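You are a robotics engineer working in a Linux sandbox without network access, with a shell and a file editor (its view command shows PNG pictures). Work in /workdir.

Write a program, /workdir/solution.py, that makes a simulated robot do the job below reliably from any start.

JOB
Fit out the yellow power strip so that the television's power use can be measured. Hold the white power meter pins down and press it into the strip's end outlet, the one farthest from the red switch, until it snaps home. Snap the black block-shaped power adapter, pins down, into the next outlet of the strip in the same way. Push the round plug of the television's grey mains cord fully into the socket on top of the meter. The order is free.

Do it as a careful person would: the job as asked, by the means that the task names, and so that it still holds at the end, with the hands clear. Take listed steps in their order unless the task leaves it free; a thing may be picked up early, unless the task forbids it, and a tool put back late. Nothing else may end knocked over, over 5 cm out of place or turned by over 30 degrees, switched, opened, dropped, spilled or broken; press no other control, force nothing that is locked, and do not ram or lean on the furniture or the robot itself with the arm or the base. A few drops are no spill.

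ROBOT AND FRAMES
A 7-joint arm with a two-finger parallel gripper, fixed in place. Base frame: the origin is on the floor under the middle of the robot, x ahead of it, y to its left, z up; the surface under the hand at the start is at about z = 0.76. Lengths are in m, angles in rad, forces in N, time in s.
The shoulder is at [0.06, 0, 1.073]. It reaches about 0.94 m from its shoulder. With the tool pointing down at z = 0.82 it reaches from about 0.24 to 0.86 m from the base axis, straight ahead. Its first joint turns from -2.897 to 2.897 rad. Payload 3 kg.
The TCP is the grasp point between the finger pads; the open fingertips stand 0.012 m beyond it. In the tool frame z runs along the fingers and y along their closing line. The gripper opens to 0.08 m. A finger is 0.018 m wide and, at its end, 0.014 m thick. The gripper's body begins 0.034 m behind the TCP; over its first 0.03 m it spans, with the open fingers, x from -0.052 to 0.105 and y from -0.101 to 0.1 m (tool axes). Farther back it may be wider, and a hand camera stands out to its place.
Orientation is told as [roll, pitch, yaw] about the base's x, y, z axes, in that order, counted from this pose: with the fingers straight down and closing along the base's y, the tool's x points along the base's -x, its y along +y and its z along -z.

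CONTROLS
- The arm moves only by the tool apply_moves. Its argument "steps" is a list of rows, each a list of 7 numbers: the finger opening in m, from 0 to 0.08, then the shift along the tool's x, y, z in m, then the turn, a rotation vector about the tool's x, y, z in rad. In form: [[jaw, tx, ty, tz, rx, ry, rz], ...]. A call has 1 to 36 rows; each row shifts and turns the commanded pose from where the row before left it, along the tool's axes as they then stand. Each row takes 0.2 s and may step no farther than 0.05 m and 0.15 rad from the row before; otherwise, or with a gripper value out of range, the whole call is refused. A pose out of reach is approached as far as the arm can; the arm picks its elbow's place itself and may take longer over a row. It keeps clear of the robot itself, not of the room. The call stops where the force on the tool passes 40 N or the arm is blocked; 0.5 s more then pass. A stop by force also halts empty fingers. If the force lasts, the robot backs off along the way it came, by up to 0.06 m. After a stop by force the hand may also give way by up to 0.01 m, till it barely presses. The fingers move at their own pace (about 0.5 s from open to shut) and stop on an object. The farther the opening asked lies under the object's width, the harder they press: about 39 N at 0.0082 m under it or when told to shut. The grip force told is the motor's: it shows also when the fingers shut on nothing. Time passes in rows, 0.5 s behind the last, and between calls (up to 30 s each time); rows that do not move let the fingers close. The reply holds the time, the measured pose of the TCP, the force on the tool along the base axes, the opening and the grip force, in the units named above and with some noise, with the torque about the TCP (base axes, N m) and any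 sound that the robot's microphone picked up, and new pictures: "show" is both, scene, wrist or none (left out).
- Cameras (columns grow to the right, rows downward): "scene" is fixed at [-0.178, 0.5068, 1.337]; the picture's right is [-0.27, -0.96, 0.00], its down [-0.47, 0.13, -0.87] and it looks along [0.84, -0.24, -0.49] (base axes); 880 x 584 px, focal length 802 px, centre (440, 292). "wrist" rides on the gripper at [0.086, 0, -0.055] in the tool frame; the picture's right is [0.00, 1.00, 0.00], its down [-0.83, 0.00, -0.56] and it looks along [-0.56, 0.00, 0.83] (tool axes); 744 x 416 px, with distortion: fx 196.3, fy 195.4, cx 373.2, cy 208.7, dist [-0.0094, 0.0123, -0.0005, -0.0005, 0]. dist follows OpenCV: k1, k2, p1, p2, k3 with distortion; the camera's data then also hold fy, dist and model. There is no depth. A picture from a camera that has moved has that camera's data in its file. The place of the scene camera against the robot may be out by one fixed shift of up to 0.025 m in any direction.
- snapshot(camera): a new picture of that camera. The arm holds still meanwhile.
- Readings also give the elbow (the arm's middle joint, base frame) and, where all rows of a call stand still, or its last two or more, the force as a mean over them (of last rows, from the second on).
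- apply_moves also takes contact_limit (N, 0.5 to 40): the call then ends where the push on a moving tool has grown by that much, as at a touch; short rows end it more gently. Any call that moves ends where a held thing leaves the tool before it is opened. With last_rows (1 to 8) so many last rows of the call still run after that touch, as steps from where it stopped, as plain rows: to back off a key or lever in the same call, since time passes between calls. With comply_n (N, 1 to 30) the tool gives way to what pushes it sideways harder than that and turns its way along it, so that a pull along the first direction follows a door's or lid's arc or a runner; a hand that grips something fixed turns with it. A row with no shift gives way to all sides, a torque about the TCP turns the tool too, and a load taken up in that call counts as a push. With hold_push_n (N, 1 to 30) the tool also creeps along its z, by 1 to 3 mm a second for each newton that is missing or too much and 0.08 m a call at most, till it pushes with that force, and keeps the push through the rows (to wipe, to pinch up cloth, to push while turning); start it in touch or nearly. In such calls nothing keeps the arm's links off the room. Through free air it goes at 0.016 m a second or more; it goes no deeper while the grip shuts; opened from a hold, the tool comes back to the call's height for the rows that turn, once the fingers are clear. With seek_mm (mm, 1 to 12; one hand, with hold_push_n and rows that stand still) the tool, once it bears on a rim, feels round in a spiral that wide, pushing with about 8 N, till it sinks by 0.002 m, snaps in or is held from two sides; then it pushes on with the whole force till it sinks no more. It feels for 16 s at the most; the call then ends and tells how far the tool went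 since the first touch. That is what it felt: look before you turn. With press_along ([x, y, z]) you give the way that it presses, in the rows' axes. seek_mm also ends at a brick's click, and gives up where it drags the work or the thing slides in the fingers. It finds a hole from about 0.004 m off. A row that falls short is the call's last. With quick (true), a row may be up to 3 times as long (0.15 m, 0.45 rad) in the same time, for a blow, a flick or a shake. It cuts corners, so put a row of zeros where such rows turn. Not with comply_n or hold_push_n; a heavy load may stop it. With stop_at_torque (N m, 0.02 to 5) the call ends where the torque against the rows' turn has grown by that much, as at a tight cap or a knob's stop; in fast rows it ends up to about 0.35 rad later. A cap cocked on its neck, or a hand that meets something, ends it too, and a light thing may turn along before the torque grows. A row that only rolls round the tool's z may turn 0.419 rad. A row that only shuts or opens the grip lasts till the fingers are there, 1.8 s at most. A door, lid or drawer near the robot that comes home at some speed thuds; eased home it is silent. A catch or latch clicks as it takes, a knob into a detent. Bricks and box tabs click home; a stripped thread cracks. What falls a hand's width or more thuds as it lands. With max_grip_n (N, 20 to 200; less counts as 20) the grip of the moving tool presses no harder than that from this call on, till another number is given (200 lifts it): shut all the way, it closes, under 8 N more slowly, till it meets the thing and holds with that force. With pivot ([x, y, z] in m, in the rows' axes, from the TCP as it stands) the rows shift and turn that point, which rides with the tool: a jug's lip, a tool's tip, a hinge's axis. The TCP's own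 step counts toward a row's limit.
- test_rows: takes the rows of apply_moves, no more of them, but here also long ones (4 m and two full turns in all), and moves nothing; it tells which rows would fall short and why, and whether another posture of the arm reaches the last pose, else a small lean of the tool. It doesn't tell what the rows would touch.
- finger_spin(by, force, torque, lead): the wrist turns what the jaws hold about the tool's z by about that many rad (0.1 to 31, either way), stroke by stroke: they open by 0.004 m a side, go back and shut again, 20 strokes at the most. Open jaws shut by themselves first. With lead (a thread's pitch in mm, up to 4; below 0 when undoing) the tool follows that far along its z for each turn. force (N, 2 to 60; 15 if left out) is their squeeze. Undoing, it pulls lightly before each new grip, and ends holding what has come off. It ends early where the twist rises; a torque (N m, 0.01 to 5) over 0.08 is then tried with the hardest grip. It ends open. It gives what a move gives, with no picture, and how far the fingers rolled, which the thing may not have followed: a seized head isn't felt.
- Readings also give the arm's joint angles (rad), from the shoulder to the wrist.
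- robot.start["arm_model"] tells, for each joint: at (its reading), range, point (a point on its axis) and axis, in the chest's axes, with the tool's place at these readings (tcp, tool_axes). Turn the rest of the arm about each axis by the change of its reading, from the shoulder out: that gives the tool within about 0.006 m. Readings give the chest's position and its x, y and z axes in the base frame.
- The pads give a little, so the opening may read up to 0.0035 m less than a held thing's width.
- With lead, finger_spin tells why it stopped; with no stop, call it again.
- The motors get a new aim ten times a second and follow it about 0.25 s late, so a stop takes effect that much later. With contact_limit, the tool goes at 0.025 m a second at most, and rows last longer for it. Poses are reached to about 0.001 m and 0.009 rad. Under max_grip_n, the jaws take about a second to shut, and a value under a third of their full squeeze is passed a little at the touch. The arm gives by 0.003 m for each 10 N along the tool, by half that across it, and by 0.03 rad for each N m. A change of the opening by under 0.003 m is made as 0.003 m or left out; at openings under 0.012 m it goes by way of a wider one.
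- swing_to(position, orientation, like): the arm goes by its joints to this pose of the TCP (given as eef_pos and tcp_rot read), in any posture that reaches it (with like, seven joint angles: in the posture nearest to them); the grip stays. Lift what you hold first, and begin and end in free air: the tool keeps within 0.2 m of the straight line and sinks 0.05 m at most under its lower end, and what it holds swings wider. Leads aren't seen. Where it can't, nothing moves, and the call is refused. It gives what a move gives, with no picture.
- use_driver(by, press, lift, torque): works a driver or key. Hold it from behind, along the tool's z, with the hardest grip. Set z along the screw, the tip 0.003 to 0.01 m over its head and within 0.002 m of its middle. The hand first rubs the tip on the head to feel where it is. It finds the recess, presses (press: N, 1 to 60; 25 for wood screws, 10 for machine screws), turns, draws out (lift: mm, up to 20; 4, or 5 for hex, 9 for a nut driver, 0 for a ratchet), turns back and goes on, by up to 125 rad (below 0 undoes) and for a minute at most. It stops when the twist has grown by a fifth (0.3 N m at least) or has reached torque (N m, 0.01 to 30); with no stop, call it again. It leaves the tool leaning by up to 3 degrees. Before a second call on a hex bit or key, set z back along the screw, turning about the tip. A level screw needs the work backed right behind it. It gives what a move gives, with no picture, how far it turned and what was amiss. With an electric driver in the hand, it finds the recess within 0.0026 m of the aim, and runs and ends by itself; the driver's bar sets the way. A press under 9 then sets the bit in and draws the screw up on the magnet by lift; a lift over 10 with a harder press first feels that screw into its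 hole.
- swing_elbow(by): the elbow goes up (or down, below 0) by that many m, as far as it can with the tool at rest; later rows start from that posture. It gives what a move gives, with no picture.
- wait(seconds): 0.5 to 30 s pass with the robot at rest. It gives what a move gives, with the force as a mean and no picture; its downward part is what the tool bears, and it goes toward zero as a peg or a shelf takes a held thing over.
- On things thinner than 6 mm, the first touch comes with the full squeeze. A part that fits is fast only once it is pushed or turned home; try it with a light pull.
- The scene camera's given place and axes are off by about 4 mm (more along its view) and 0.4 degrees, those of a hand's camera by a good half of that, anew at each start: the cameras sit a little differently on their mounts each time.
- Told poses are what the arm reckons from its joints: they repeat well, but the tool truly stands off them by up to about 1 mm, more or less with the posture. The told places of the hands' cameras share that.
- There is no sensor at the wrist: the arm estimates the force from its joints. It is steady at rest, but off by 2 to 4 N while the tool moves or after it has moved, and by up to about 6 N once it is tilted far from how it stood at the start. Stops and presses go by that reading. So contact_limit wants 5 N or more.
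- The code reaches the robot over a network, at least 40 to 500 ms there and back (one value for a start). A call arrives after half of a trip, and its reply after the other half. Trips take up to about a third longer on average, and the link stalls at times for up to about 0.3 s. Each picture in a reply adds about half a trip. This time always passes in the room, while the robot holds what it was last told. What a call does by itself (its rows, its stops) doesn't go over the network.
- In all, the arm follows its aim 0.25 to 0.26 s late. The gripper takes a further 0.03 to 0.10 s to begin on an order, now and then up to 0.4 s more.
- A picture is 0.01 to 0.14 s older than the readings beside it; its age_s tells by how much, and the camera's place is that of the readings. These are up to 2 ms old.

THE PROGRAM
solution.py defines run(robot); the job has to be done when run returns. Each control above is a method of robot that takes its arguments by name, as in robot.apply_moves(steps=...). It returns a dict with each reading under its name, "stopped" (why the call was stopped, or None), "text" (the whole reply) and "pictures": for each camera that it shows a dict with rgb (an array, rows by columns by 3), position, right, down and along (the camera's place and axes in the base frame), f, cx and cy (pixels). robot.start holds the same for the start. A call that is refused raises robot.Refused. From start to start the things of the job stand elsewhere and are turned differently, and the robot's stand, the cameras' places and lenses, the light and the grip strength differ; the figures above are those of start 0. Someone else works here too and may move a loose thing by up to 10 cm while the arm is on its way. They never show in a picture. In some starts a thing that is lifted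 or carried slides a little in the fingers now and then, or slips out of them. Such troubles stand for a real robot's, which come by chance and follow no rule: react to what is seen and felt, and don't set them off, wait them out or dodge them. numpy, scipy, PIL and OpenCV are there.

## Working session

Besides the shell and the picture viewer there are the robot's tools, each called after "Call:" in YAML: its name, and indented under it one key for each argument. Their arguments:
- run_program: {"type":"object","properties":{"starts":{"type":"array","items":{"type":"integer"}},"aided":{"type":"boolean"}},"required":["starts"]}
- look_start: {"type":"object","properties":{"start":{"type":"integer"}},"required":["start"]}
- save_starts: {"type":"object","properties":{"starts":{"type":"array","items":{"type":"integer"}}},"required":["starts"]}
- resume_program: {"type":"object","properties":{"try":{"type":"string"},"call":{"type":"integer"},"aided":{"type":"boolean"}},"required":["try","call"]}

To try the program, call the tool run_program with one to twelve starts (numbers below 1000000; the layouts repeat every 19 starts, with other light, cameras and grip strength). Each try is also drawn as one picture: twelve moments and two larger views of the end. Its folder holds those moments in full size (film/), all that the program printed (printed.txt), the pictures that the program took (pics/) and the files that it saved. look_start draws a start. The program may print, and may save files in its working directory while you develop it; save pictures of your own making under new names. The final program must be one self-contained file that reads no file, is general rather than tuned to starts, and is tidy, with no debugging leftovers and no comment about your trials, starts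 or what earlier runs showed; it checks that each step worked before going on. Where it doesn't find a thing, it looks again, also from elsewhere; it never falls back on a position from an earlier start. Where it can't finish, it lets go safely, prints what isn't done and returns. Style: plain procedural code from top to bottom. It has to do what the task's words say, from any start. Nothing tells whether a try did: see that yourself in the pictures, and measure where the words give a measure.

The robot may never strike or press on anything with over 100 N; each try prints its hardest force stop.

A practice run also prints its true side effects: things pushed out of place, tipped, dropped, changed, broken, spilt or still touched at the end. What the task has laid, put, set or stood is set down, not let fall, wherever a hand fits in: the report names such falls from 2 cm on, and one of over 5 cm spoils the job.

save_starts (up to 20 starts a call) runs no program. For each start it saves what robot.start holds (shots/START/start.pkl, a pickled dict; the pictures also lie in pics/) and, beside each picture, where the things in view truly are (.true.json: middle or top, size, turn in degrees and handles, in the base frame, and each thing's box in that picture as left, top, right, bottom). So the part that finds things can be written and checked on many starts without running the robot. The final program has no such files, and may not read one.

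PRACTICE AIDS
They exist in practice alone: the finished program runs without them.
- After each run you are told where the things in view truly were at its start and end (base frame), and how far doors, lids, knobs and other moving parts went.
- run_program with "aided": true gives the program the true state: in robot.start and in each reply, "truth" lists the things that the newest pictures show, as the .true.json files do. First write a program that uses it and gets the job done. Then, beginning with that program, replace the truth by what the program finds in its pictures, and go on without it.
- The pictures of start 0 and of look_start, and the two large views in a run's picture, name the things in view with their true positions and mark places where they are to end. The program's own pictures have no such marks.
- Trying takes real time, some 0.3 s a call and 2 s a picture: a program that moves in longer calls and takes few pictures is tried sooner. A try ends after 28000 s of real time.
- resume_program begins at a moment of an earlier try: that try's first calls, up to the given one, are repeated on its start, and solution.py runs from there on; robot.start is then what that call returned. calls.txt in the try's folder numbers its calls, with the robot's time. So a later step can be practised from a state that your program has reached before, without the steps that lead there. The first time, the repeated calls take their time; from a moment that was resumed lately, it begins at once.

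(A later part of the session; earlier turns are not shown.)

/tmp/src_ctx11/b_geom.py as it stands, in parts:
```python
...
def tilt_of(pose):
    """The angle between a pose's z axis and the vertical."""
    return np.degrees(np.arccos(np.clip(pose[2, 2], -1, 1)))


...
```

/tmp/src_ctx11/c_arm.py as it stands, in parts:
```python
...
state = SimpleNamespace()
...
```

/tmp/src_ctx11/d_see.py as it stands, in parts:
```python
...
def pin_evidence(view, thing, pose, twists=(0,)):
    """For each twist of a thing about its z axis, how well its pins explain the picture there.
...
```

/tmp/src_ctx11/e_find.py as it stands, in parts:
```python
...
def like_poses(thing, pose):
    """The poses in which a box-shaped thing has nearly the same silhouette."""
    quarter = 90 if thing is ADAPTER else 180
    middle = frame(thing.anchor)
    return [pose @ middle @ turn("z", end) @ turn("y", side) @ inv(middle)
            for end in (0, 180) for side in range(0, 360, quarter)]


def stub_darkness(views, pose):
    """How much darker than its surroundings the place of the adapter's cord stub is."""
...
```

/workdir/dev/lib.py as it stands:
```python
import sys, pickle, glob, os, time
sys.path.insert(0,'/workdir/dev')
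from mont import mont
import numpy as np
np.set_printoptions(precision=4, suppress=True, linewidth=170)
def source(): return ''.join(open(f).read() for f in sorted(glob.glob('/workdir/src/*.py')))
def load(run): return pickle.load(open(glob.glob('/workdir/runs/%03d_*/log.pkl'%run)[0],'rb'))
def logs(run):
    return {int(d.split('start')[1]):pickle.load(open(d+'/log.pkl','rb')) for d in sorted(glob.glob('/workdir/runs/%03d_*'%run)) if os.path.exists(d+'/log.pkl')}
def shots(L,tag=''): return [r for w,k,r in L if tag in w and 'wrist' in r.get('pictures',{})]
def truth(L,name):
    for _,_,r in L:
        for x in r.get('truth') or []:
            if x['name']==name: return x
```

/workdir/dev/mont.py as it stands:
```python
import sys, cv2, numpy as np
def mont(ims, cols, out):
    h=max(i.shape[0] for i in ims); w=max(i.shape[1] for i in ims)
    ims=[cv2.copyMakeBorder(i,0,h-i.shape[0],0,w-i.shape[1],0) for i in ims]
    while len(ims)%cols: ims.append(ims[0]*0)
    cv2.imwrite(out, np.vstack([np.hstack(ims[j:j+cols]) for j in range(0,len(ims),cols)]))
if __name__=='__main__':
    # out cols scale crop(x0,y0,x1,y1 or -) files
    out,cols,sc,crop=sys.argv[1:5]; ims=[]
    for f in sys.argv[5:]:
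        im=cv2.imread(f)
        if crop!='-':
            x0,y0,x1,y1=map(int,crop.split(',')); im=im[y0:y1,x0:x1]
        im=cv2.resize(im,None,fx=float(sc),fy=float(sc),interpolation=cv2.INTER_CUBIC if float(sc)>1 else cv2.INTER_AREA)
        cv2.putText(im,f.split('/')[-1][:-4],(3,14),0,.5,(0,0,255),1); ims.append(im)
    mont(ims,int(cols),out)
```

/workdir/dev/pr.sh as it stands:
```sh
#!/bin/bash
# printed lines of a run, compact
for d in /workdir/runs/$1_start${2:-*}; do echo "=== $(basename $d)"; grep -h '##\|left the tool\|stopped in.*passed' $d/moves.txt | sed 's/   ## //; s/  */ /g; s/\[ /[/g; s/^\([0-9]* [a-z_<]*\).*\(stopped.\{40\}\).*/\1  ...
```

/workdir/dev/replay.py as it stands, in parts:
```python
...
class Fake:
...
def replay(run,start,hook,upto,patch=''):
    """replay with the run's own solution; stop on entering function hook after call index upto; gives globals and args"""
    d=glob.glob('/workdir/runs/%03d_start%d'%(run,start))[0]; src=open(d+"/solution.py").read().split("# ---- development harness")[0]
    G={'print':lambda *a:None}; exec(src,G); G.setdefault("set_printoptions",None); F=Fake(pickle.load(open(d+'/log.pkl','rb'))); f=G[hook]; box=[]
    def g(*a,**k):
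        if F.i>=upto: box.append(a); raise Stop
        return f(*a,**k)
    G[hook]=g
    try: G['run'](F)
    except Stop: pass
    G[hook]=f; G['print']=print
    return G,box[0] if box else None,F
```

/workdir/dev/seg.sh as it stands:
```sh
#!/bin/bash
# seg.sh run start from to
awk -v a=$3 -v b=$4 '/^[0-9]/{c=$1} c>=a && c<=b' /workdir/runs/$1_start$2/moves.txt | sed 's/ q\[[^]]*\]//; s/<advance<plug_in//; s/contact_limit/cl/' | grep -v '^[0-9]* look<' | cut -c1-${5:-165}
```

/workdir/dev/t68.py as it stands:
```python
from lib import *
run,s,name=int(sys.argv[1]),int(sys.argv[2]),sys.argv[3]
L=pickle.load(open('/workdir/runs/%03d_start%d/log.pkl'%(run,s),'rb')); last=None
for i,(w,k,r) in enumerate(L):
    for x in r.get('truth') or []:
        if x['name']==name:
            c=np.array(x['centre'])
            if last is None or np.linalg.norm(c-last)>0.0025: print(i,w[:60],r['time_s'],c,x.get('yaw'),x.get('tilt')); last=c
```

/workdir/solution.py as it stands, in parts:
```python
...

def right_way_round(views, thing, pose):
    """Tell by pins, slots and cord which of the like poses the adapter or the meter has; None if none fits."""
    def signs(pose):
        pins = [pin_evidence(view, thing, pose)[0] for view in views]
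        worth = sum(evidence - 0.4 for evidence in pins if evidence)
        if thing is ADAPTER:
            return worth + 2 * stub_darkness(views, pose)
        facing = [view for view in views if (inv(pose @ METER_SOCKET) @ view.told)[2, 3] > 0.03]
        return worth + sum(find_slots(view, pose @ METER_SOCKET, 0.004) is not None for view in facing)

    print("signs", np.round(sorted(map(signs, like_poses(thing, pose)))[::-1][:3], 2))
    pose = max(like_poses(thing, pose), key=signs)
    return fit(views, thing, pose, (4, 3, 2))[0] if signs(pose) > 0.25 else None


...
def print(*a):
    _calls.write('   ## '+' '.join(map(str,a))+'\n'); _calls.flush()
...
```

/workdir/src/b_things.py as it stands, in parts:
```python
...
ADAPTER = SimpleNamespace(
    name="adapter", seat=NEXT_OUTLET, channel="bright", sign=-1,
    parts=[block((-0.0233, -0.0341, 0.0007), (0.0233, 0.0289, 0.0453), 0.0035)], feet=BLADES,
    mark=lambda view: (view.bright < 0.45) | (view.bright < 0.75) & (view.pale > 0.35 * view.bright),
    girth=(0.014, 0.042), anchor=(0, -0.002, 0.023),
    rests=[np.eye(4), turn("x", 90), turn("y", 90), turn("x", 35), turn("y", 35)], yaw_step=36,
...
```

Call:
run_program:
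  starts: [3029,3030,3031,3032,3035,3036,3039]
  aided: true

```text
start 3029: the program ran to its end; ended at 517 s after 275 calls; force stops 0; side effects: none; picture: runs/061_start3029/film.png
truly, at the start (base frame, m): second board outlet middle [0.493, 0.57, 0.794], turned -33.0 degrees; right board outlet middle [0.6, 0.5, 0.794], turned -33.0 degrees; television plug middle [0.745, 0.271, 0.793], turned 78.0 degrees; meter outlet middle [0.427, 0.336, 0.82], turned -52.0 degrees; light pen plug middle [0.732, 0.168, 0.767], turned 45.0 degrees; power meter middle [0.409, 0.359, 0.782], turned -52.0 degrees; light pen middle [0.828, 0.128, 0.767], turned -45.0 degrees; meter reset key middle [0.416, 0.381, 0.81], slid to -0.0 (shut 0.0, open 0.001)
truly, at the end (base frame, m): right board outlet middle [0.599, 0.498, 0.794], turned -33.0 degrees; television plug middle [0.745, 0.271, 0.793], turned 78.0 degrees; meter outlet middle [0.427, 0.336, 0.82], turned -52.0 degrees; power adapter middle [0.49, 0.566, 0.811], turned -33.0 degrees; power board middle [0.478, 0.577, 0.777], turned -33.0 degrees; meter mode key middle [0.402, 0.4, 0.804], slid to -0.0 (shut 0.0, open 0.001); meter reset key middle [0.416, 0.381, 0.81], slid to -0.0 (shut 0.0, open 0.001); power meter middle [0.409, 0.359, 0.782], turned -52.0 degrees; coiled av lead middle [0.444, 0.808, 0.806], turned -53.0 degrees; gamepad plug middle [0.756, 0.521, 0.791], turned -91.0 degrees; gamepad cord middle [0.772, 0.595, 0.767]; phono plug middle [0.718, 0.735, 0.765], turned -36.0 degrees; phono plug middle [0.731, 0.75, 0.765], turned -26.0 degrees; short white lead middle [0.416, 0.888, 0.806]; coiled lead middle [0.502, 0.905, 0.808], turned -37.0 degrees; disc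 player middle [0.445, 0.891, 0.779], turned -52.0 degrees
truly, parts that move: meter reset key slides from 0 (shut) to 1 (open) mm: -0 at the start, -0 to -0 on the way, -0 at the end; meter mode key slides from 0 (shut) to 1 (open) mm: -0 at the start, -0 to -0 on the way, -0 at the end; console reset button slides from 0 (shut) to 3 (open) mm: -0 at the start, -0 to -0 on the way, -0 at the end; console power switch slides from 0 (shut) to 12 (open) mm: 12 at the start, 12 to 12 on the way, 12 at the end; television remote power key slides from 0 (shut) to 1 (open) mm: -0 at the start, -0 to -0 on the way, -0 at the end; power board switch turns from -12 (shut) to 12 (open) degrees: 12 at the start, 12 to 12 on the way, 12 at the end
DONE 1 276

start 3030: the program ran to its end; ended at 201 s after 122 calls; force stops 0; side effects: none; picture: runs/061_start3030/film.png
truly, at the start (base frame, m): second board outlet middle [0.528, 0.535, 0.794], turned -33.0 degrees; right board outlet middle [0.636, 0.465, 0.794], turned -33.0 degrees; television plug middle [0.664, 0.383, 0.793], turned -105.0 degrees; meter outlet middle [0.462, 0.301, 0.82], turned -52.0 degrees; meter reset key middle [0.452, 0.346, 0.81], slid to -0.0 (shut 0.0, open 0.001); meter mode key middle [0.437, 0.364, 0.804], slid to -0.0 (shut 0.0, open 0.001); power meter middle [0.445, 0.323, 0.782], turned -52.0 degrees; power adapter middle [0.414, 0.471, 0.791], turned -45.0 degrees; power board middle [0.514, 0.544, 0.777], turned -33.0 degrees; power board switch middle [0.383, 0.628, 0.796], turned to 12.0 degrees (shut -12.0, open 12.0)
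truly, at the end (base frame, m): right board outlet middle [0.635, 0.464, 0.794], turned -33.0 degrees; television plug middle [0.664, 0.383, 0.793], turned -105.0 degrees; meter outlet middle [0.462, 0.301, 0.82], turned -52.0 degrees; power adapter middle [0.526, 0.531, 0.811], turned -33.0 degrees; power board middle [0.513, 0.543, 0.777], turned -33.0 degrees; meter mode key middle [0.437, 0.364, 0.804], slid to -0.0 (shut 0.0, open 0.001); meter reset key middle [0.452, 0.346, 0.81], slid to -0.0 (shut 0.0, open 0.001); power meter middle [0.445, 0.323, 0.782], turned -52.0 degrees; coiled av lead middle [0.48, 0.773, 0.806], turned -53.0 degrees; gamepad plug middle [0.791, 0.486, 0.791], turned -91.0 degrees; gamepad cord middle [0.808, 0.559, 0.767]; phono plug middle [0.753, 0.7, 0.765], turned -36.0 degrees; phono plug middle [0.767, 0.715, 0.765], turned -26.0 degrees; coiled lead middle [0.537, 0.87, 0.808], turned -37.0 degrees; adapter cord middle [0.82, 0.664, 0.771]; disc player middle [0.481, 0.856, 0.779], turned -52.0 degrees
truly, parts that move: meter reset key slides from 0 (shut) to 1 (open) mm: -0 at the start, -0 to -0 on the way, -0 at the end; meter mode key slides from 0 (shut) to 1 (open) mm: -0 at the start, -0 to -0 on the way, -0 at the end; power board switch turns from -12 (shut) to 12 (open) degrees: 12 at the start, 12 to 12 on the way, 12 at the end; console power switch slides from 0 (shut) to 12 (open) mm: 12 at the start, 12 to 12 on the way, 12 at the end; console reset button slides from 0 (shut) to 3 (open) mm: -0 at the start, -0 to -0 on the way, -0 at the end; universal remote mute key slides from 0 (shut) to 1 (open) mm: -0 at the start, -0 to -0 on the way, -0 at the end; universal remote louder key slides from 0 (shut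) to 1 (open) mm: -0 at the start, -0 to -0 on the way, -0 at the end
DONE 1 123

start 3031: the program ran to its end; ended at 207 s after 124 calls; force stops 0; side effects: none; picture: runs/061_start3031/film.png
truly, at the start (base frame, m): second board outlet middle [0.457, 0.535, 0.794], turned -33.0 degrees; right board outlet middle [0.565, 0.465, 0.794], turned -33.0 degrees; television plug middle [0.473, 0.344, 0.793], turned -152.0 degrees; meter outlet middle [0.396, 0.302, 0.82], turned -50.0 degrees; power adapter middle [0.343, 0.471, 0.791], turned -45.0 degrees; meter mode key middle [0.369, 0.364, 0.804], slid to -0.0 (shut 0.0, open 0.001); meter reset key middle [0.384, 0.346, 0.81], slid to -0.0 (shut 0.0, open 0.001); power meter middle [0.378, 0.323, 0.782], turned -50.0 degrees; power board switch middle [0.312, 0.628, 0.796], turned to 12.0 degrees (shut -12.0, open 12.0); power board middle [0.443, 0.544, 0.777], turned -33.0 degrees
truly, at the end (base frame, m): right board outlet middle [0.567, 0.462, 0.794], turned -33.0 degrees; television plug middle [0.473, 0.344, 0.793], turned -152.0 degrees; meter outlet middle [0.396, 0.302, 0.82], turned -50.0 degrees; power adapter middle [0.458, 0.528, 0.811], turned -33.0 degrees; power board middle [0.446, 0.541, 0.777], turned -33.0 degrees; power board switch middle [0.315, 0.625, 0.796], turned to 12.0 degrees (shut -12.0, open 12.0); meter mode key middle [0.369, 0.364, 0.804], slid to -0.0 (shut 0.0, open 0.001); meter reset key middle [0.384, 0.346, 0.81], slid to -0.0 (shut 0.0, open 0.001); power meter middle [0.378, 0.323, 0.782], turned -50.0 degrees; coiled av lead middle [0.409, 0.773, 0.806], turned -53.0 degrees; gamepad plug middle [0.72, 0.486, 0.791], turned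 -91.0 degrees; gamepad cord middle [0.737, 0.56, 0.767]; phono plug middle [0.683, 0.7, 0.765], turned -36.0 degrees; phono plug middle [0.696, 0.715, 0.765], turned -26.0 degrees; short white lead middle [0.38, 0.853, 0.806]; coiled lead middle [0.466, 0.87, 0.808], turned -37.0 degrees
truly, parts that move: meter mode key slides from 0 (shut) to 1 (open) mm: -0 at the start, -0 to -0 on the way, -0 at the end; meter reset key slides from 0 (shut) to 1 (open) mm: -0 at the start, -0 to -0 on the way, -0 at the end; power board switch turns from -12 (shut) to 12 (open) degrees: 12 at the start, 12 to 12 on the way, 12 at the end; console power switch slides from 0 (shut) to 12 (open) mm: 12 at the start, 12 to 12 on the way, 12 at the end; console reset button slides from 0 (shut) to 3 (open) mm: -0 at the start, -0 to -0 on the way, -0 at the end
DONE 1 125

start 3032: the program ran to its end; ended at 502 s after 261 calls; force stops 0; side effects: none; picture: runs/061_start3032/film.png
truly, at the start (base frame, m): second board outlet middle [0.493, 0.57, 0.794], turned -33.0 degrees; right board outlet middle [0.6, 0.5, 0.794], turned -33.0 degrees; television plug middle [0.497, 0.233, 0.793], turned -105.0 degrees; meter outlet middle [0.427, 0.336, 0.82], turned -52.0 degrees
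truly, at the end (base frame, m): right board outlet middle [0.6, 0.501, 0.794], turned -33.0 degrees; television plug middle [0.497, 0.233, 0.793], turned -105.0 degrees; meter outlet middle [0.427, 0.336, 0.82], turned -52.0 degrees; power adapter middle [0.492, 0.567, 0.811], turned -33.0 degrees; power board middle [0.479, 0.58, 0.777], turned -33.0 degrees; meter mode key middle [0.402, 0.4, 0.804], slid to -0.0 (shut 0.0, open 0.001); meter reset key middle [0.416, 0.381, 0.81], slid to -0.0 (shut 0.0, open 0.001); power meter middle [0.409, 0.359, 0.782], turned -52.0 degrees; coiled av lead middle [0.444, 0.808, 0.806], turned -53.0 degrees; gamepad plug middle [0.756, 0.521, 0.791], turned -91.0 degrees; gamepad cord middle [0.772, 0.595, 0.767]; phono plug middle [0.718, 0.735, 0.765], turned -36.0 degrees; phono plug middle [0.731, 0.75, 0.765], turned -27.0 degrees; coiled lead middle [0.502, 0.905, 0.808], turned -37.0 degrees; disc player middle [0.445, 0.891, 0.779], turned -52.0 degrees; adapter cord middle [0.787, 0.702, 0.771]
truly, parts that move: meter reset key slides from 0 (shut) to 1 (open) mm: -0 at the start, -0 to -0 on the way, -0 at the end; meter mode key slides from 0 (shut) to 1 (open) mm: -0 at the start, -0 to -0 on the way, -0 at the end; console reset button slides from 0 (shut) to 3 (open) mm: -0 at the start, -0 to -0 on the way, -0 at the end; console power switch slides from 0 (shut) to 12 (open) mm: 12 at the start, 12 to 12 on the way, 12 at the end; power board switch turns from -12 (shut) to 12 (open) degrees: 12 at the start, 12 to 12 on the way, 12 at the end; universal remote mute key slides from 0 (shut) to 1 (open) mm: -0 at the start, -0 to -0 on the way, -0 at the end
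DONE 1 262

start 3035: the program ran to its end; ended at 475 s after 257 calls; force stops 0; side effects: none; picture: runs/061_start3035/film.png
truly, at the start (base frame, m): second board outlet middle [0.528, 0.605, 0.794], turned -33.0 degrees; right board outlet middle [0.636, 0.536, 0.794], turned -33.0 degrees; television plug middle [0.675, 0.225, 0.793], turned 122.0 degrees; meter outlet middle [0.462, 0.372, 0.82], turned -52.0 degrees
truly, at the end (base frame, m): right board outlet middle [0.635, 0.536, 0.794], turned -33.0 degrees; television plug middle [0.675, 0.225, 0.793], turned 122.0 degrees; meter outlet middle [0.462, 0.372, 0.82], turned -52.0 degrees; power adapter middle [0.526, 0.603, 0.811], turned -33.0 degrees; power board middle [0.514, 0.615, 0.777], turned -33.0 degrees; meter mode key middle [0.437, 0.435, 0.804], slid to -0.0 (shut 0.0, open 0.001); meter reset key middle [0.452, 0.417, 0.81], slid to -0.0 (shut 0.0, open 0.001); power meter middle [0.445, 0.394, 0.782], turned -52.0 degrees; coiled av lead middle [0.48, 0.843, 0.806], turned -53.0 degrees; gamepad plug middle [0.791, 0.556, 0.791], turned -91.0 degrees; gamepad cord middle [0.808, 0.63, 0.767]; phono plug middle [0.753, 0.771, 0.765], turned -37.0 degrees; phono plug middle [0.767, 0.785, 0.765], turned -26.0 degrees; short white lead middle [0.451, 0.924, 0.806]; coiled lead middle [0.537, 0.94, 0.808], turned -37.0 degrees; disc player middle [0.481, 0.926, 0.779], turned -52.0 degrees
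truly, parts that move: meter reset key slides from 0 (shut) to 1 (open) mm: -0 at the start, -0 to -0 on the way, -0 at the end; meter mode key slides from 0 (shut) to 1 (open) mm: -0 at the start, -0 to -0 on the way, -0 at the end; power board switch turns from -12 (shut) to 12 (open) degrees: 12 at the start, 12 to 12 on the way, 12 at the end; universal remote mute key slides from 0 (shut) to 1 (open) mm: -0 at the start, -0 to -0 on the way, -0 at the end; console power switch slides from 0 (shut) to 12 (open) mm: 12 at the start, 12 to 12 on the way, 12 at the end; console reset button slides from 0 (shut) to 3 (open) mm: -0 at the start, -0 to -0 on the way, -0 at the end; universal remote louder key slides from 0 (shut) to 1 (open) mm: -0 at the start, -0 to -0 on the way, -0 at the end
DONE 1 258

start 3036: the program ran to its end; ended at 199 s after 122 calls; force stops 0; side effects: none; picture: runs/061_start3036/film.png
truly, at the start (base frame, m): second board outlet middle [0.493, 0.499, 0.794], turned -33.0 degrees; right board outlet middle [0.6, 0.429, 0.794], turned -33.0 degrees; television plug middle [0.456, 0.127, 0.793], turned 58.0 degrees; meter outlet middle [0.427, 0.266, 0.82], turned -52.0 degrees; meter reset key middle [0.416, 0.311, 0.81], slid to -0.0 (shut 0.0, open 0.001); power meter middle [0.409, 0.288, 0.782], turned -52.0 degrees; meter mode key middle [0.402, 0.329, 0.804], slid to -0.0 (shut 0.0, open 0.001)
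truly, at the end (base frame, m): right board outlet middle [0.6, 0.429, 0.794], turned -33.0 degrees; television plug middle [0.456, 0.127, 0.793], turned 58.0 degrees; meter outlet middle [0.427, 0.266, 0.82], turned -52.0 degrees; power adapter middle [0.491, 0.496, 0.811], turned -33.0 degrees; power board middle [0.479, 0.508, 0.777], turned -33.0 degrees; power board switch middle [0.348, 0.593, 0.796], turned to 12.0 degrees (shut -12.0, open 12.0); meter mode key middle [0.402, 0.329, 0.804], slid to -0.0 (shut 0.0, open 0.001); meter reset key middle [0.416, 0.311, 0.81], slid to -0.0 (shut 0.0, open 0.001); power meter middle [0.409, 0.288, 0.782], turned -52.0 degrees; coiled av lead middle [0.444, 0.737, 0.806], turned -53.0 degrees; gamepad plug middle [0.756, 0.45, 0.791], turned -91.0 degrees; gamepad cord middle [0.772, 0.524, 0.767]; phono plug middle [0.718, 0.665, 0.765], turned -36.0 degrees; phono plug middle [0.731, 0.679, 0.765], turned -26.0 degrees; short white lead middle [0.416, 0.818, 0.806]; coiled lead middle [0.502, 0.834, 0.808], turned -37.0 degrees
truly, parts that move: meter reset key slides from 0 (shut) to 1 (open) mm: -0 at the start, -0 to -0 on the way, -0 at the end; meter mode key slides from 0 (shut) to 1 (open) mm: -0 at the start, -0 to -0 on the way, -0 at the end; power board switch turns from -12 (shut) to 12 (open) degrees: 12 at the start, 12 to 12 on the way, 12 at the end; universal remote mute key slides from 0 (shut) to 1 (open) mm: -0 at the start, -0 to -0 on the way, -0 at the end; console power switch slides from 0 (shut) to 12 (open) mm: 12 at the start, 12 to 12 on the way, 12 at the end; console reset button slides from 0 (shut) to 3 (open) mm: -0 at the start, -0 to -0 on the way, -0 at the end
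DONE 1 123

start 3039: the program ran to its end; ended at 779 s after 420 calls; force stops 0; side effects: adapter tipped; picture: runs/061_start3039/film.png
truly, at the start (base frame, m): second board outlet middle [0.493, 0.641, 0.794], turned -33.0 degrees; right board outlet middle [0.6, 0.571, 0.794], turned -33.0 degrees; television plug middle [0.548, 0.289, 0.793], turned 141.0 degrees; meter outlet middle [0.427, 0.407, 0.82], turned -52.0 degrees; meter reset key middle [0.416, 0.452, 0.81], slid to -0.0 (shut 0.0, open 0.001); power meter middle [0.409, 0.429, 0.782], turned -52.0 degrees; meter mode key middle [0.402, 0.47, 0.804], slid to -0.0 (shut 0.0, open 0.001); power adapter middle [0.379, 0.577, 0.791], turned -45.0 degrees; light pen plug middle [0.732, 0.238, 0.767], turned 45.0 degrees
truly, at the end (base frame, m): second board outlet middle [0.493, 0.641, 0.794], turned -33.0 degrees; right board outlet middle [0.6, 0.571, 0.794], turned -33.0 degrees; television plug middle [0.548, 0.289, 0.793], turned 141.0 degrees; meter outlet middle [0.427, 0.407, 0.82], turned -52.0 degrees; power adapter middle [0.358, 0.604, 0.784], turned -152.0 degrees; meter mode key middle [0.402, 0.47, 0.804], slid to -0.0 (shut 0.0, open 0.001); power board switch middle [0.348, 0.734, 0.796], turned to 12.0 degrees (shut -12.0, open 12.0); meter reset key middle [0.416, 0.452, 0.81], slid to -0.0 (shut 0.0, open 0.001); power board middle [0.479, 0.65, 0.777], turned -33.0 degrees; power meter middle [0.409, 0.429, 0.782], turned -52.0 degrees; coiled av lead middle [0.444, 0.879, 0.806], turned -53.0 degrees; short white lead middle [0.416, 0.959, 0.806]; phono plug middle [0.672, 0.75, 0.766], turned -59.0 degrees; phono plug middle [0.241, 0.938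, 0.765], turned 127.0 degrees; disc player middle [0.445, 0.962, 0.779], turned -52.0 degrees; phono plug middle [0.686, 0.76, 0.767], turned -49.0 degrees
truly, parts that move: meter reset key slides from 0 (shut) to 1 (open) mm: -0 at the start, -0 to -0 on the way, -0 at the end; meter mode key slides from 0 (shut) to 1 (open) mm: -0 at the start, -0 to -0 on the way, -0 at the end; power board switch turns from -12 (shut) to 12 (open) degrees: 12 at the start, 12 to 12 on the way, 12 at the end; universal remote mute key slides from 0 (shut) to 1 (open) mm: -0 at the start, -0 to -0 on the way, -0 at the end; console power switch slides from 0 (shut) to 12 (open) mm: 12 at the start, 12 to 12 on the way, 12 at the end; console reset button slides from 0 (shut) to 3 (open) mm: -0 at the start, -0 to -0 on the way, -0 at the end; universal remote louder key slides from 0 (shut) to 1 (open) mm: -0 at the start, -0 to -0 on the way, -0 at the end; universal remote av key slides from 0 (shut) to 1 (open) mm: -0 at the start, -0 to -0 on the way, -0 at the end
CRASH steps=rows, **options)
                  ~~~~~~~~~~~~~~~~~~~~~~~^^^^^^^^^^^^^^^^^^^^^^^
  File "solution.py", line 1654, in call
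    if len(s.log)>globals().get("_CAP",1100): raise SystemError('dev cap')
                                              ^^^^^^^^^^^^^^^^^^^^^^^^^^^^
SystemError: dev cap
```

```bash
cd /workdir; dev/pr.sh 061 '*' '^depth\|^unmoved\|^in socket\|^signs\|^transport\|^still\|^held 0.[89]\|^held 1\|^socket' | cut -c1-150
```

```text
=== 061_start3029
STRIP (array([0.6 , 0.499]), np.float64(-33.1))
inspect adapter 0.86 [0.379 0.506 0.799] 1 -0.0
TOPPLE 0 True
inspect adapter 0.76 [0.419 0.465 0.784] 93 -0.001
inspect adapter 0.8 [0.418 0.466 0.784] 89 -0.0
turn over 854 91 -> 90 [0.394 0.504 0.761] lean 11
take adapter yaw 136.0 lean 11 theta 101 crowd 4
inspect adapter 0.86 [0.395 0.504 0.784] 90 -0.0
take adapter yaw 133.0 lean 34 theta 56 crowd 0
touch 18.2
seek [7.8 -3.8 18.3 0.4 -0.4 1.5] 
touch 18.2
seek [-3.6 -0.4 8.2 -0. -0.1 -0.3] it sank and bears again, or is held from t
take adapter yaw 57.0 lean 1 theta 0 crowd 0
press 32 snap -0.8 [-5.7, -9.8, 28.5]
DONE 1
=== 061_start3030
STRIP (array([0.636, 0.464]), np.float64(-33.1))
inspect adapter 0.85 [0.415 0.47 0.799] 1 -0.001
TOPPLE 3 True
inspect adapter 0.87 [0.416 0.472 0.799] 1 -0.0
take adapter yaw 45.0 lean 1 theta 0 crowd 0
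touch 15.8
seek [-0.8 -1.9 5.9 0.1 -0.3 -0.3] it sank and bears again, or is held from t
press 32 snap 1.7 [-0.4, 0.1, -6.2]
DONE 1
=== 061_start3031
STRIP (array([0.565, 0.465]), np.float64(-32.9))
inspect adapter 0.84 [0.344 0.471 0.798] 0 -0.0
TOPPLE 3 True
inspect adapter 0.84 [0.345 0.474 0.798] 0 0.0
take adapter yaw 45.0 lean 0 theta 0 crowd 0
held 0.79 [-0.3 0. -0.4 0.1 -0.8 -0.1]
touch 16.3
seek [3.6 -3.5 5.6 0.5 0.4 -0.1] it sank and bears again, or is held from t
press 32 snap 0.4 [0.6, -1.0, -0.9]
DONE 1
=== 061_start3032
STRIP (array([0.6, 0.5]), np.float64(-33.0))
inspect adapter 0.83 [0.378 0.506 0.799] 1 -0.0
TOPPLE 2 True
inspect adapter 0.77 [0.418 0.466 0.784] 93 -0.001
inspect adapter 0.83 [0.417 0.466 0.784] 90 -0.0
turn over 860 90 -> 90 [0.392 0.504 0.761] lean 11
take adapter yaw 137.0 lean 11 theta 101 crowd 4
inspect adapter 0.86 [0.394 0.503 0.784] 89 -0.0
take adapter yaw 130.0 lean 33 theta 56 crowd 0
touch 11.2
take adapter yaw 57.0 lean 3 theta 0 crowd 0
press 32 snap 0.0 [-5.8, -10.5, 28.0]
DONE 1
=== 061_start3035
STRIP (array([0.636, 0.534]), np.float64(-33.0))
inspect adapter 0.85 [0.414 0.54 0.798] 1 -0.001
TOPPLE 0 True
inspect adapter 0.77 [0.455 0.502 0.783] 88 -0.001
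inspect adapter 0.75 [0.454 0.502 0.783] 90 -0.0
turn over 841 90 -> 90 [0.429 0.539 0.76 ] lean 11
take adapter yaw 138.0 lean 11 theta 101 crowd 2
inspect adapter 0.75 [0.429 0.539 0.783] 90 -0.0
take adapter yaw 156.0 lean 34 theta 56 crowd 3
touch 17.9
seek [-4. 0.5 7.8 0.6 -0.3 -0.5] it sank and bears again, or is held from t
take adapter yaw 58.0 lean 2 theta 0 crowd 0
press 32 snap -0.3 [-3.7, -8.6, 24.4]
DONE 1
=== 061_start3036
STRIP (array([0.601, 0.429]), np.float64(-33.1))
inspect adapter 0.86 [0.379 0.435 0.8 ] 1 -0.0
TOPPLE 3 True
inspect adapter 0.85 [0.381 0.437 0.8 ] 1 -0.0
take adapter yaw 45.0 lean 1 theta 0 crowd 0
touch 15.8
seek [-0.2 -2. 5.7 0.3 -0.7 -0.3] it sank and bears again, or is held from t
press 32 snap 0.4 [2.1, 1.2, -0.6]
DONE 1
=== 061_start3039
STRIP (array([0.601, 0.57 ]), np.float64(-33.1))
inspect adapter 0.86 [0.379 0.577 0.799] 0 -0.0
TOPPLE 2 True
inspect adapter 0.18 [0.384 0.573 0.808] 34 0.011
inspect adapter 0.81 [0.418 0.538 0.784] 90 -0.0
turn over 1008 90 -> 90 [0.4 0.572 0.76 ] lean 11
take adapter yaw 137.0 lean 12 theta 101 crowd 1
inspect adapter 0.84 [0.4 0.572 0.784] 89 -0.0
take adapter yaw 173.0 lean 55 theta 34 crowd 6
Starting afresh: the hand met something on its way to the adapter.
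inspect adapter 0.85 [0.4 0.572 0.784] 89 -0.001
take adapter yaw 173.0 lean 55 theta 34 crowd 8
Starting afresh: the hand met something on its way to the adapter.
inspect adapter 0.84 [0.4 0.572 0.784] 89 -0.001
turn over 1035 89 -> 90 [0.353 0.601 0.76 ] lean 11
take adapter yaw 173.0 lean 12 theta 101 crowd 3
held 0.59 [-0.2 0.2 1.1 -0.6 0.2 0.6]
inspect adapter 0.84 [0.353 0.601 0.784] 89 -0.0
take adapter yaw 176.0 lean 55 theta 34 crowd 5
Starting afresh: the hand met something on its way to the adapter.
inspect adapter 0.83 [0.353 0.601 0.784] 89 -0.001
take adapter yaw 176.0 lean 55 theta 34 crowd 3
Starting afresh: the hand met something on its way to the adapter.
inspect adapter 0.86 [0.353 0.601 0.784] 89 -0.0
turn over 1195 89 -> 90 [0.351 0.601 0.76 ] lean 11
take adapter yaw 175.0 lean 12 theta 101 crowd 3
held 0.69 [-1.1 -0.4 0.8 -0.4 0.3 0.8]
Traceback (most recent call last):
```

```bash
cd /workdir; dev/pr.sh 061 3039 '^depth\|^unmoved\|^in socket\|^transport\|^still\|^socket' | head -24; dev/seg.sh 061 3039 100 200 170 | grep -v "travel<look" | head -50; cd dev; python3 t68.py 61 3039 'power adapter'
```

```text
=== 061_start3039
STRIP (array([0.601, 0.57 ]), np.float64(-33.1))
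inspect adapter 0.86 [0.379 0.577 0.799] 0 -0.0
signs [0.73 0.06 -0.74]
TOPPLE 2 True
inspect adapter 0.18 [0.384 0.573 0.808] 34 0.011
inspect adapter 0.81 [0.418 0.538 0.784] 90 -0.0
signs [1.78 1.57 0.36]
turn over 1008 90 -> 90 [0.4 0.572 0.76 ] lean 11
take adapter yaw 137.0 lean 12 theta 101 crowd 1
held 0.99 [0.8 0.5 1. -0.2 -0.5 -0.1]
held 1.0 [0.1 0.1 -0.1 0.2 0.2 -0.2]
held 0.94 [0.3 -0.4 0.1 0.1 -0.1 0.1]
held 0.96 [0.1 -0.4 0. 0.2 -0.1 0.1]
inspect adapter 0.84 [0.4 0.572 0.784] 89 -0.0
signs [2.16 1.23 -0. ]
take adapter yaw 173.0 lean 55 theta 34 crowd 6
Starting afresh: the hand met something on its way to the adapter.
inspect adapter 0.85 [0.4 0.572 0.784] 89 -0.001
signs [1.99 1.18 -0.01]
take adapter yaw 173.0 lean 55 theta 34 crowd 8
Starting afresh: the hand met something on its way to the adapter.
inspect adapter 0.84 [0.4 0.572 0.784] 89 -0.001
signs [1.98 0.99 0. ]
   ## unmoved 1.0 [ -0.   0.  -1.   7.  29. -10.]
101 set_jaw<take<turn_over<advance {} n4 | t192 p[0.4126, 0.5431, 0.7934] r[ -0.2  12.  137. ] F[0.1, -1.4, -0.7] op0.0638  
   ## transport [0, 22, 22, 22, 22, 22, 22, 22, 22, 22, 22, 22]
102 transport<set_down<turn_over {'cl': 12} n12 | t195 p[0.4107, 0.5503, 0.8188] r[-3.   5.8 98.4] F[0.2, -0.3, -2.4] op0.0638  
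   ## held 0.99 [ 0.8  0.5  1.  -0.2 -0.5 -0.1]
   ## transport [22, 23, 23, 23, 23, 23, 23, 23, 22, 22, 22, 22]
104 transport<set_down<turn_over {'cl': 12} n11 | t199 p[0.4092, 0.5582, 0.8196] r[-0.1  2.9 59.9] F[-1.2, 0.6, -2.9] op0.0638  
   ## held 1.0 [ 0.1  0.1 -0.1  0.2  0.2 -0.2]
   ## transport [23, 23, 23, 23, 23, 23, 23, 23, 23, 23, 23, 23]
106 transport<set_down<turn_over {'cl': 12} n11 | t203 p[0.4068, 0.5649, 0.8186] r[ 2.2  6.4 21.6] F[0.4, 0.3, -2.6] op0.0638  
   ## held 0.94 [ 0.3 -0.4  0.1  0.1 -0.1  0.1]
   ## transport [23, 24, 24, 24, 23, 23, 23, 23, 23, 22]
108 transport<set_down<turn_over {'cl': 12} n9 | t207 p[0.4062, 0.5702, 0.8145] r[-0.1 11.  -9.3] F[-1.1, 0.4, -2.2] op0.0638  
   ## held 0.96 [ 0.1 -0.4  0.   0.2 -0.1  0.1]
110 move<carry<transport<set_down<turn_over {'cl': 12} n2 | t209 p[0.4055, 0.5698, 0.8032] r[-0.4 10.6 -9.7] F[-0.5, -0.4, -1.9] op0.0638  
111 move<set_down<turn_over {'cl': 5} n12 | t212 p[0.4058, 0.5699, 0.7939] r[-0.2 10.8 -9.4] F[0.0, -0.2, -1.6] op0.0638 stopped in row 8: the force on the tool changed b
112 set_jaw<let_go<turn_over<advance {} n4 | t213 p[0.4058, 0.57, 0.7939] r[-0.2 10.8 -9.4] F[0.2, 0.2, 0.4] op0.0798  
113 move<let_go<turn_over {'cl': 10} n3 | t216 p[0.4136, 0.5688, 0.8389] r[-0.2 10.8 -9.4] F[-1.6, 0.2, -2.2] op0.0798  
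114 move<let_go<turn_over {} n1 | t217 p[0.4139, 0.5687, 0.8685] r[-0.2 10.7 -9.5] F[-0.5, 0.0, -2.1] op0.0798  
   ## in socket adapter 0.84
   ## depth [-20.8 -96.4 -11.9  20.  -87.4  20.7]
   ## inspect adapter 0.84 [0.4   0.572 0.784] 89 -0.0
   ## signs [ 2.16  1.23 -0.  ]
   ## depth [-20.8 -96.4 -11.9  20.  -87.4  20.7]
   ## take adapter yaw 173.0 lean 55 theta 34 crowd 6
154 travel<take {} n0 | t293 p[0.3925, 0.5729, 0.9608] r[  0.5  54.8 173.5] F[-0.3, 0.7, 0.6] op0.0798  
155 move<travel<take {} n3 | t294 p[0.3934, 0.5737, 0.8625] r[  0.   55.2 172.7] F[-0.7, -0.6, 1.7] op0.0798  
   ## unmoved 0.93 [  1.  -0.  -0.  -4. -11.  15.]
157 move<take {'cl': 10} n2 | t299 p[0.3918, 0.5729, 0.808] r[  0.6  55.  173.3] F[-0.6, 0.6, 4.0] op0.08 stopped in row 2: the force on the tool changed by as much as wa
   ## Starting afresh: the hand met something on its way to the adapter.
158 move<put_back<plug_in {} n4 | t300 p[0.3918, 0.5737, 0.8769] r[  0.6  55.  173.3] F[-0.9, -1.3, 0.8] op0.0798  
   ## in socket adapter 0.85
   ## depth [-21.1 -96.2 -12.2  19.8 -87.1  20.8]
   ## inspect adapter 0.85 [0.4   0.572 0.784] 89 -0.001
   ## signs [ 1.99  1.18 -0.01]
   ## depth [-21.1 -96.2 -12.2  19.8 -87.1  20.8]
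   ## take adapter yaw 173.0 lean 55 theta 34 crowd 8
198 travel<take {} n0 | t373 p[0.392, 0.5739, 0.9604] r[  0.9  54.8 173.7] F[-0.2, 0.0, 1.0] op0.0798  
199 move<travel<take {} n3 | t375 p[0.3929, 0.5733, 0.8621] r[  0.3  54.4 173. ] F[0.6, 0.4, 1.1] op0.0798  
   ## unmoved 0.93 [  1.  -0.   0.  -4. -15.   8.]
0 start 0.0 [0.379 0.577 0.791] -45.0 0
41 sweep<_run_code 79.5 [0.412 0.543 0.784] -48.0 90
102 transport<set_down<turn_over<advance<plug_in 195.2 [0.411 0.552 0.81 ] 75.0 96
104 transport<set_down<turn_over<advance<plug_in 199.4 [0.41 0.56 0.81] 60.0 99
106 transport<set_down<turn_over<advance<plug_in 203.4 [0.408 0.566 0.809] 44.0 96
108 transport<set_down<turn_over<advance<plug_in 207.0 [0.407 0.57  0.805] -7.0 91
110 move<carry<transport<set_down<turn_over 209.3 [0.407 0.569 0.794] -18.0 91
111 move<set_down<turn_over<advance<plug_in 211.6 [0.407 0.57  0.785] -10.0 91
248 transport<set_down<turn_over<advance<plug_in 468.5 [0.362 0.599 0.808] 32.0 91
250 move<carry<transport<set_down<turn_over 471.3 [0.361 0.599 0.793] -21.0 91
251 move<set_down<turn_over<advance<plug_in 473.5 [0.36  0.599 0.784] -6.0 91
385 move<take<turn_over<advance<plug_in 718.0 [0.362 0.601 0.784] 133.0 90
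388 transport<set_down<turn_over<advance<plug_in 724.2 [0.359 0.605 0.807] 33.0 92
390 move<carry<transport<set_down<turn_over 727.1 [0.358 0.604 0.793] 31.0 92
391 move<set_down<turn_over<advance<plug_in 729.1 [0.358 0.605 0.785] 14.0 91
```

```bash
cd /workdir/dev; cat wr.py; grep -n "^[0-9]* look<" ../runs/061_start3039/moves.txt | awk -F: '{print $2}' | awk '{print $1}' | tr '\n' ' '; python3 wr.py 61 3039 3 0.7 54 58 62 118 122 156; ls ../runs/061_start3039/film | head -20
```

```text
# wr.py run start cols scale idx... : wrist pictures by log index
from lib import *
import cv2
L=logs(int(sys.argv[1]))[int(sys.argv[2])]; ims=[]
for i in sys.argv[5:]:
    i=int(i)
    while 'wrist' not in L[i][2].get('pictures',{}): i+=1
    im=cv2.resize(L[i][2]['pictures']['wrist']['rgb'][...,::-1],None,fx=float(sys.argv[4]),fy=float(sys.argv[4]),interpolation=cv2.INTER_AREA); cv2.putText(im,str(i),(3,14),0,.5,(0,0,255)); ims.append(im)
mont(ims,int(sys.argv[3]),'/workdir/v/'+os.environ.get('O','a')+'.png')
2 5 9 13 17 21 24 27 31 35 39 46 50 54 58 62 66 70 74 77 80 84 88 91 93 95 98 100 103 105 107 109 118 122 126 130 134 138 142 146 149 151 153 156 162 166 170 174 178 182 186 190 193 195 197 200 206 210 214 218 222 226 230 234 237 239 241 244 246 249 258 262 266 270 274 278 282 286 289 291 293 296 302 306 310 314 318 322 326 330 333 335 337 340 346 350 354 358 362 366 370 374 377 379 381 384 386 389 398 402 406 410 414 418 00_0s.png
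01_35s.png
02_63s.png
03_98s.png
04_143s.png
05_183s.png
06_259s.png
07_323s.png
08_445s.png
09_611s.png
10_677s.png
11_779s.png
```

```bash
cd /workdir/dev; python3 wr.py 61 3039 2 1 66 70 130 134 138 156
```

```text
(no output)
```

View /workdir/v/a.png

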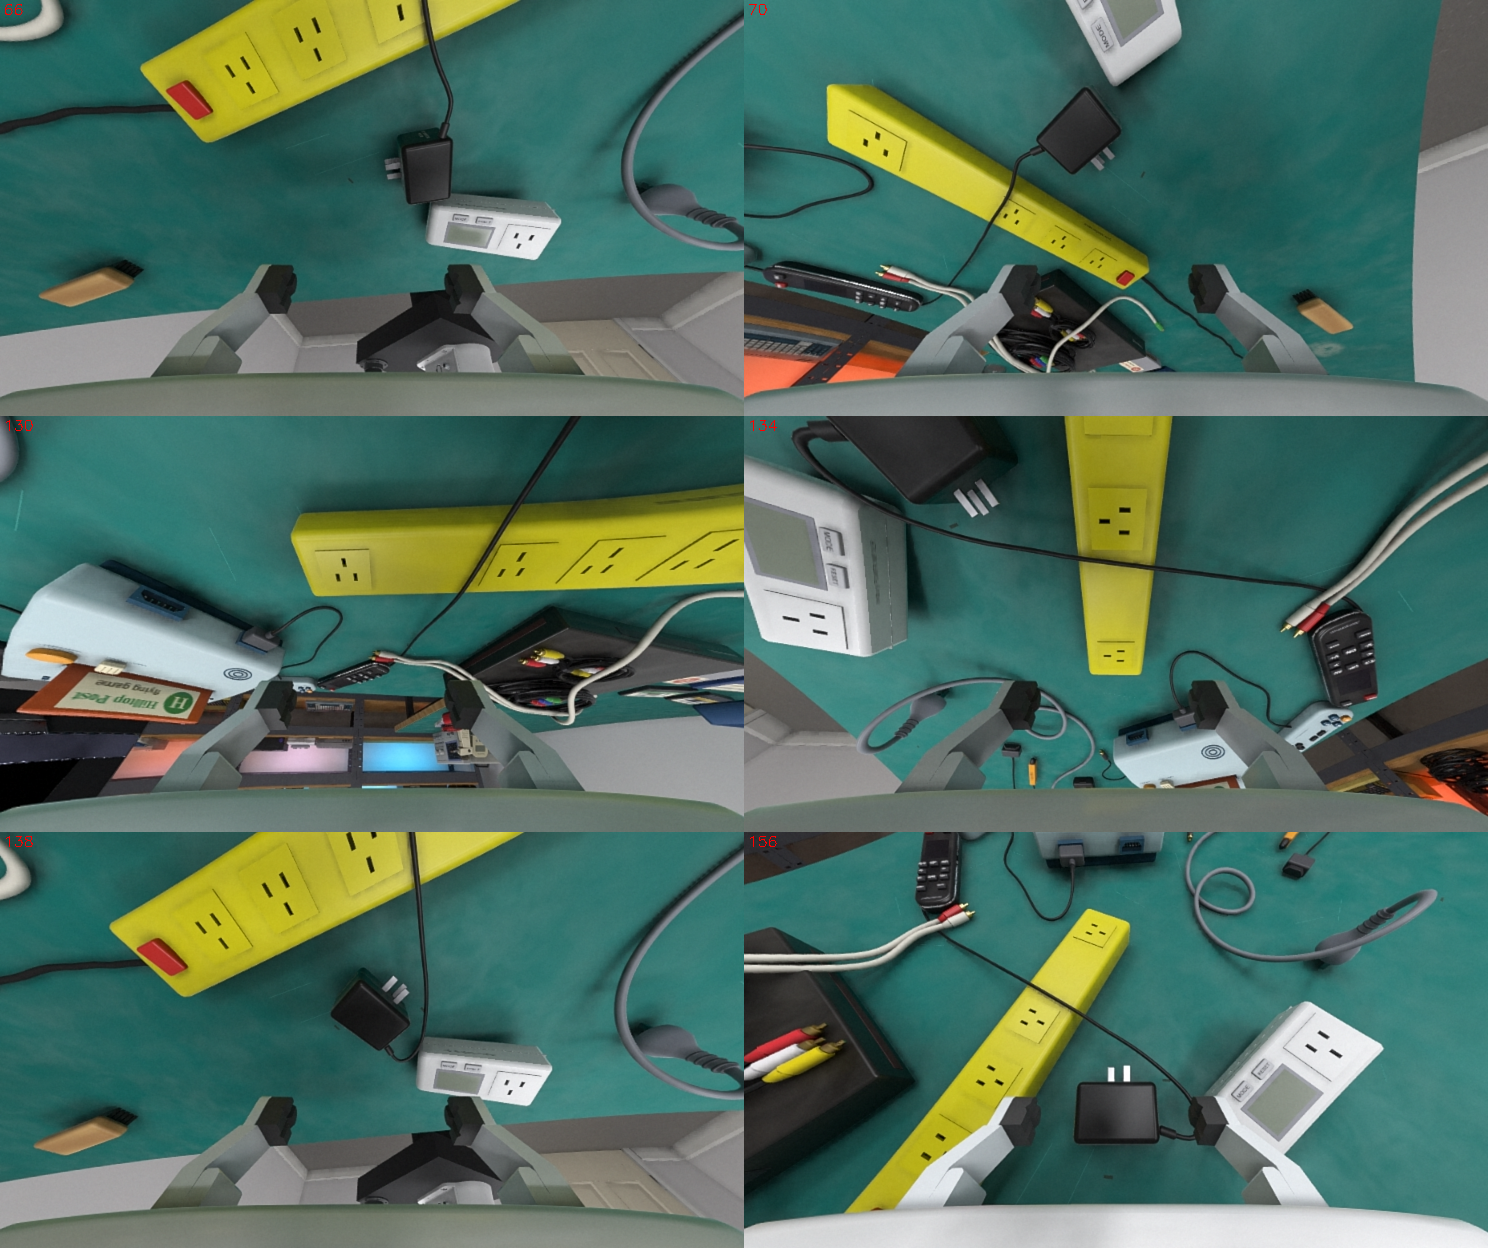

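View /workdir/runs/061_start3039/film/07_323s.png

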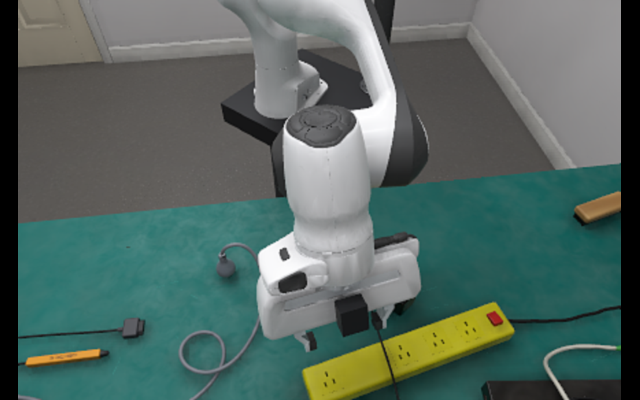

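```bash
cd /workdir; grep -n "def pin_evidence" -A32 src/d_see.py; cat > dev/t74.py <<'E'
# collect right_way_round inputs for the adapter
from replay import *
out=[]
for run,s in [(59,3013),(59,3015),(59,3019),(59,3021),(58,3008)]+[(60,s) for s in range(3023,3029)]+[(61,s) for s in (3029,3032,3035,3039)]:
    d='/workdir/runs/%03d_start%d'%(run,s); src=open(d+"/solution.py").read()
    body,h=src.split("# ---- development harness")
    G={'print':lambda *a:None}; exec(body,G); G['_b']=type('B',(),{'print':staticmethod(lambda *a:None)}); G['_truth']=lambda n:{'tilt':0}
    F=Fake(pickle.load(open(d+'/log.pkl','rb'))); F.log=[]; f=G['right_way_round']
    def g(views,thing,pose):
        r=f(views,thing,pose)
        if thing.name=='adapter': out.append((run,s,F.i,views,pose,r,G['state'].mount.copy(),G['state'].table))
        if F.i>450: raise Stop
        return r
    G['right_way_round']=g
    try: G['run'](F)
    except Stop: pass
    except Exception as e: print(run,s,'err',repr(e)[:100])
    print(run,s,len(out),flush=True)
pickle.dump(out,open('/tmp/rwr.pkl','wb'))
E
cd dev; nproc; time python3 t74.py
```

```text
181:def pin_evidence(view, thing, pose, twists=(0,)):
182-    """For each twist of a thing about its z axis, how well its pins explain the picture there.
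183-
184-    The pins mirror their surroundings, so each face may have any colour.
185-    """
186-    view = close_up(view, place(pose, (0, 0, -PIN_LENGTH / 2)), 0.026, 84)
187-    camera = place(inv(pose), (view.told @ state.mount)[:3, 3])
188-    body = cover(view, [place(pose, part) for part in thing.parts])
189-    window = cover(view, [place(pose, lathe([(0.015, 0), (0.015, -0.015)]))]) & view.clear
190-    rim = cv2.morphologyEx(body, cv2.MORPH_GRADIENT, np.ones((7, 7)))
191-    window = (window & (1 - rim) & (1 - body if camera[2] > 0 else 1)) > 0
192-    if window.sum() < 200:
193-        return np.zeros(len(twists))
194-    rows, columns = np.array(np.nonzero(window)) / len(window) - 0.5
195-    backdrop = [rows ** i * columns ** j for i in range(5) for j in range(5 - i)] + [body[window]]
196-    colours = np.log(np.maximum(view.rgb[window], 0) + 20)
197-
198-    def unexplained(terms):
199-        terms = np.array(terms, float)
200-        weights = np.linalg.solve(terms @ terms.T + 1e-6 * np.eye(len(terms)), terms @ colours)
201-        return np.sum((colours - terms.T @ weights) ** 2)
202-
203-    evidence = []
204-    for twist in twists:
205-        eye, faces, nearer = place(turn("z", -twist), camera), [], np.zeros_like(body)
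206-        for index in np.argsort(norm(PINS - eye, axis=1)):
207-            for axis in range(3):
208-                side = np.sign(eye[axis] - BLADES[index][:, axis].mean()) * BLADES[index][:, axis]
209-                face = cover(view, [place(pose @ turn("z", twist), BLADES[index][side == side.max()])]) & (1 - nearer)
210-                faces.append(cv2.GaussianBlur(face.astype(np.float32), (0, 0), 0.8 * view.zoom)[window])
211-                nearer |= face
212-        evidence.append(np.log(unexplained(backdrop) / unexplained(backdrop + faces)))
213-    return np.array(evidence)
2
59 3013 6
59 3015 12
59 3019 18Traceback (most recent call last):
  File "/workdir/dev/t74.py", line 8, in <module>
    F=Fake(pickle.load(open(d+'/log.pkl','rb'))); F.log=[]; f=G['right_way_round']
                       ~~~~^^^^^^^^^^^^^^^^^^^
FileNotFoundError: [Errno 2] No such file or directory: '/workdir/runs/059_start3021/log.pkl'

real	1m32.579s
user	1m30.753s
sys	0m2.679s
```

```bash
cd /workdir/dev; sed -i 's/(59,3021),//' t74.py; time python3 t74.py 2>&1 | tail -15; cat > t75.py <<'E'
from lib import *
_p=print; exec(source()); print=lambda *a:None
D=pickle.load(open('/tmp/rwr.pkl','rb'))
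for n,(run,s,i,views,pose,r,m,tb) in enumerate(D):
    state.mount,state.table=m,tb
    rows=[]
    for p in like_poses(ADAPTER,pose):
        pins=[pin_evidence(v,ADAPTER,p)[0] for v in views]
        rows.append((sum(e-0.4 for e in pins if e),stub_darkness(views,p),p))
    rows.sort(key=lambda r:-r[0]-2*r[1])
    _p(n,run,s,i,'tilt',round(tilt_of(rows[0][2])),' | '.join('pins %.2f stub %.2f xup %+.0f'%(a,b,p[2,0]) for a,b,p in rows[:2]))
E
python3 t75.py
```

```text
Still running in the background as job /tmp/bash_jobs.1000/b82fb72b7fb6 (pid 19860).
```

```bash
cat /tmp/bash_jobs.1000/b82fb72b7fb6/stdout /tmp/bash_jobs.1000/b82fb72b7fb6/stderr; ps aux --sort=-%cpu | head -4; free -m; ls -la /tmp/rwr.pkl
```

```text
USER       PID %CPU %MEM    VSZ   RSS TTY      STAT START   TIME COMMAND
agent    19945 12.9  0.0   7112  2132 ?        R    06:46   0:00 ps aux --sort=-%cpu
agent    19946 11.1  0.0   7696   512 ?        S    06:46   0:00 head -4
               total        used        free      shared  buff/cache   available
Mem:            3984        3899          85          13          44          85
Swap:              0           0           0
ls: cannot access '/tmp/rwr.pkl': No such file or directory
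```

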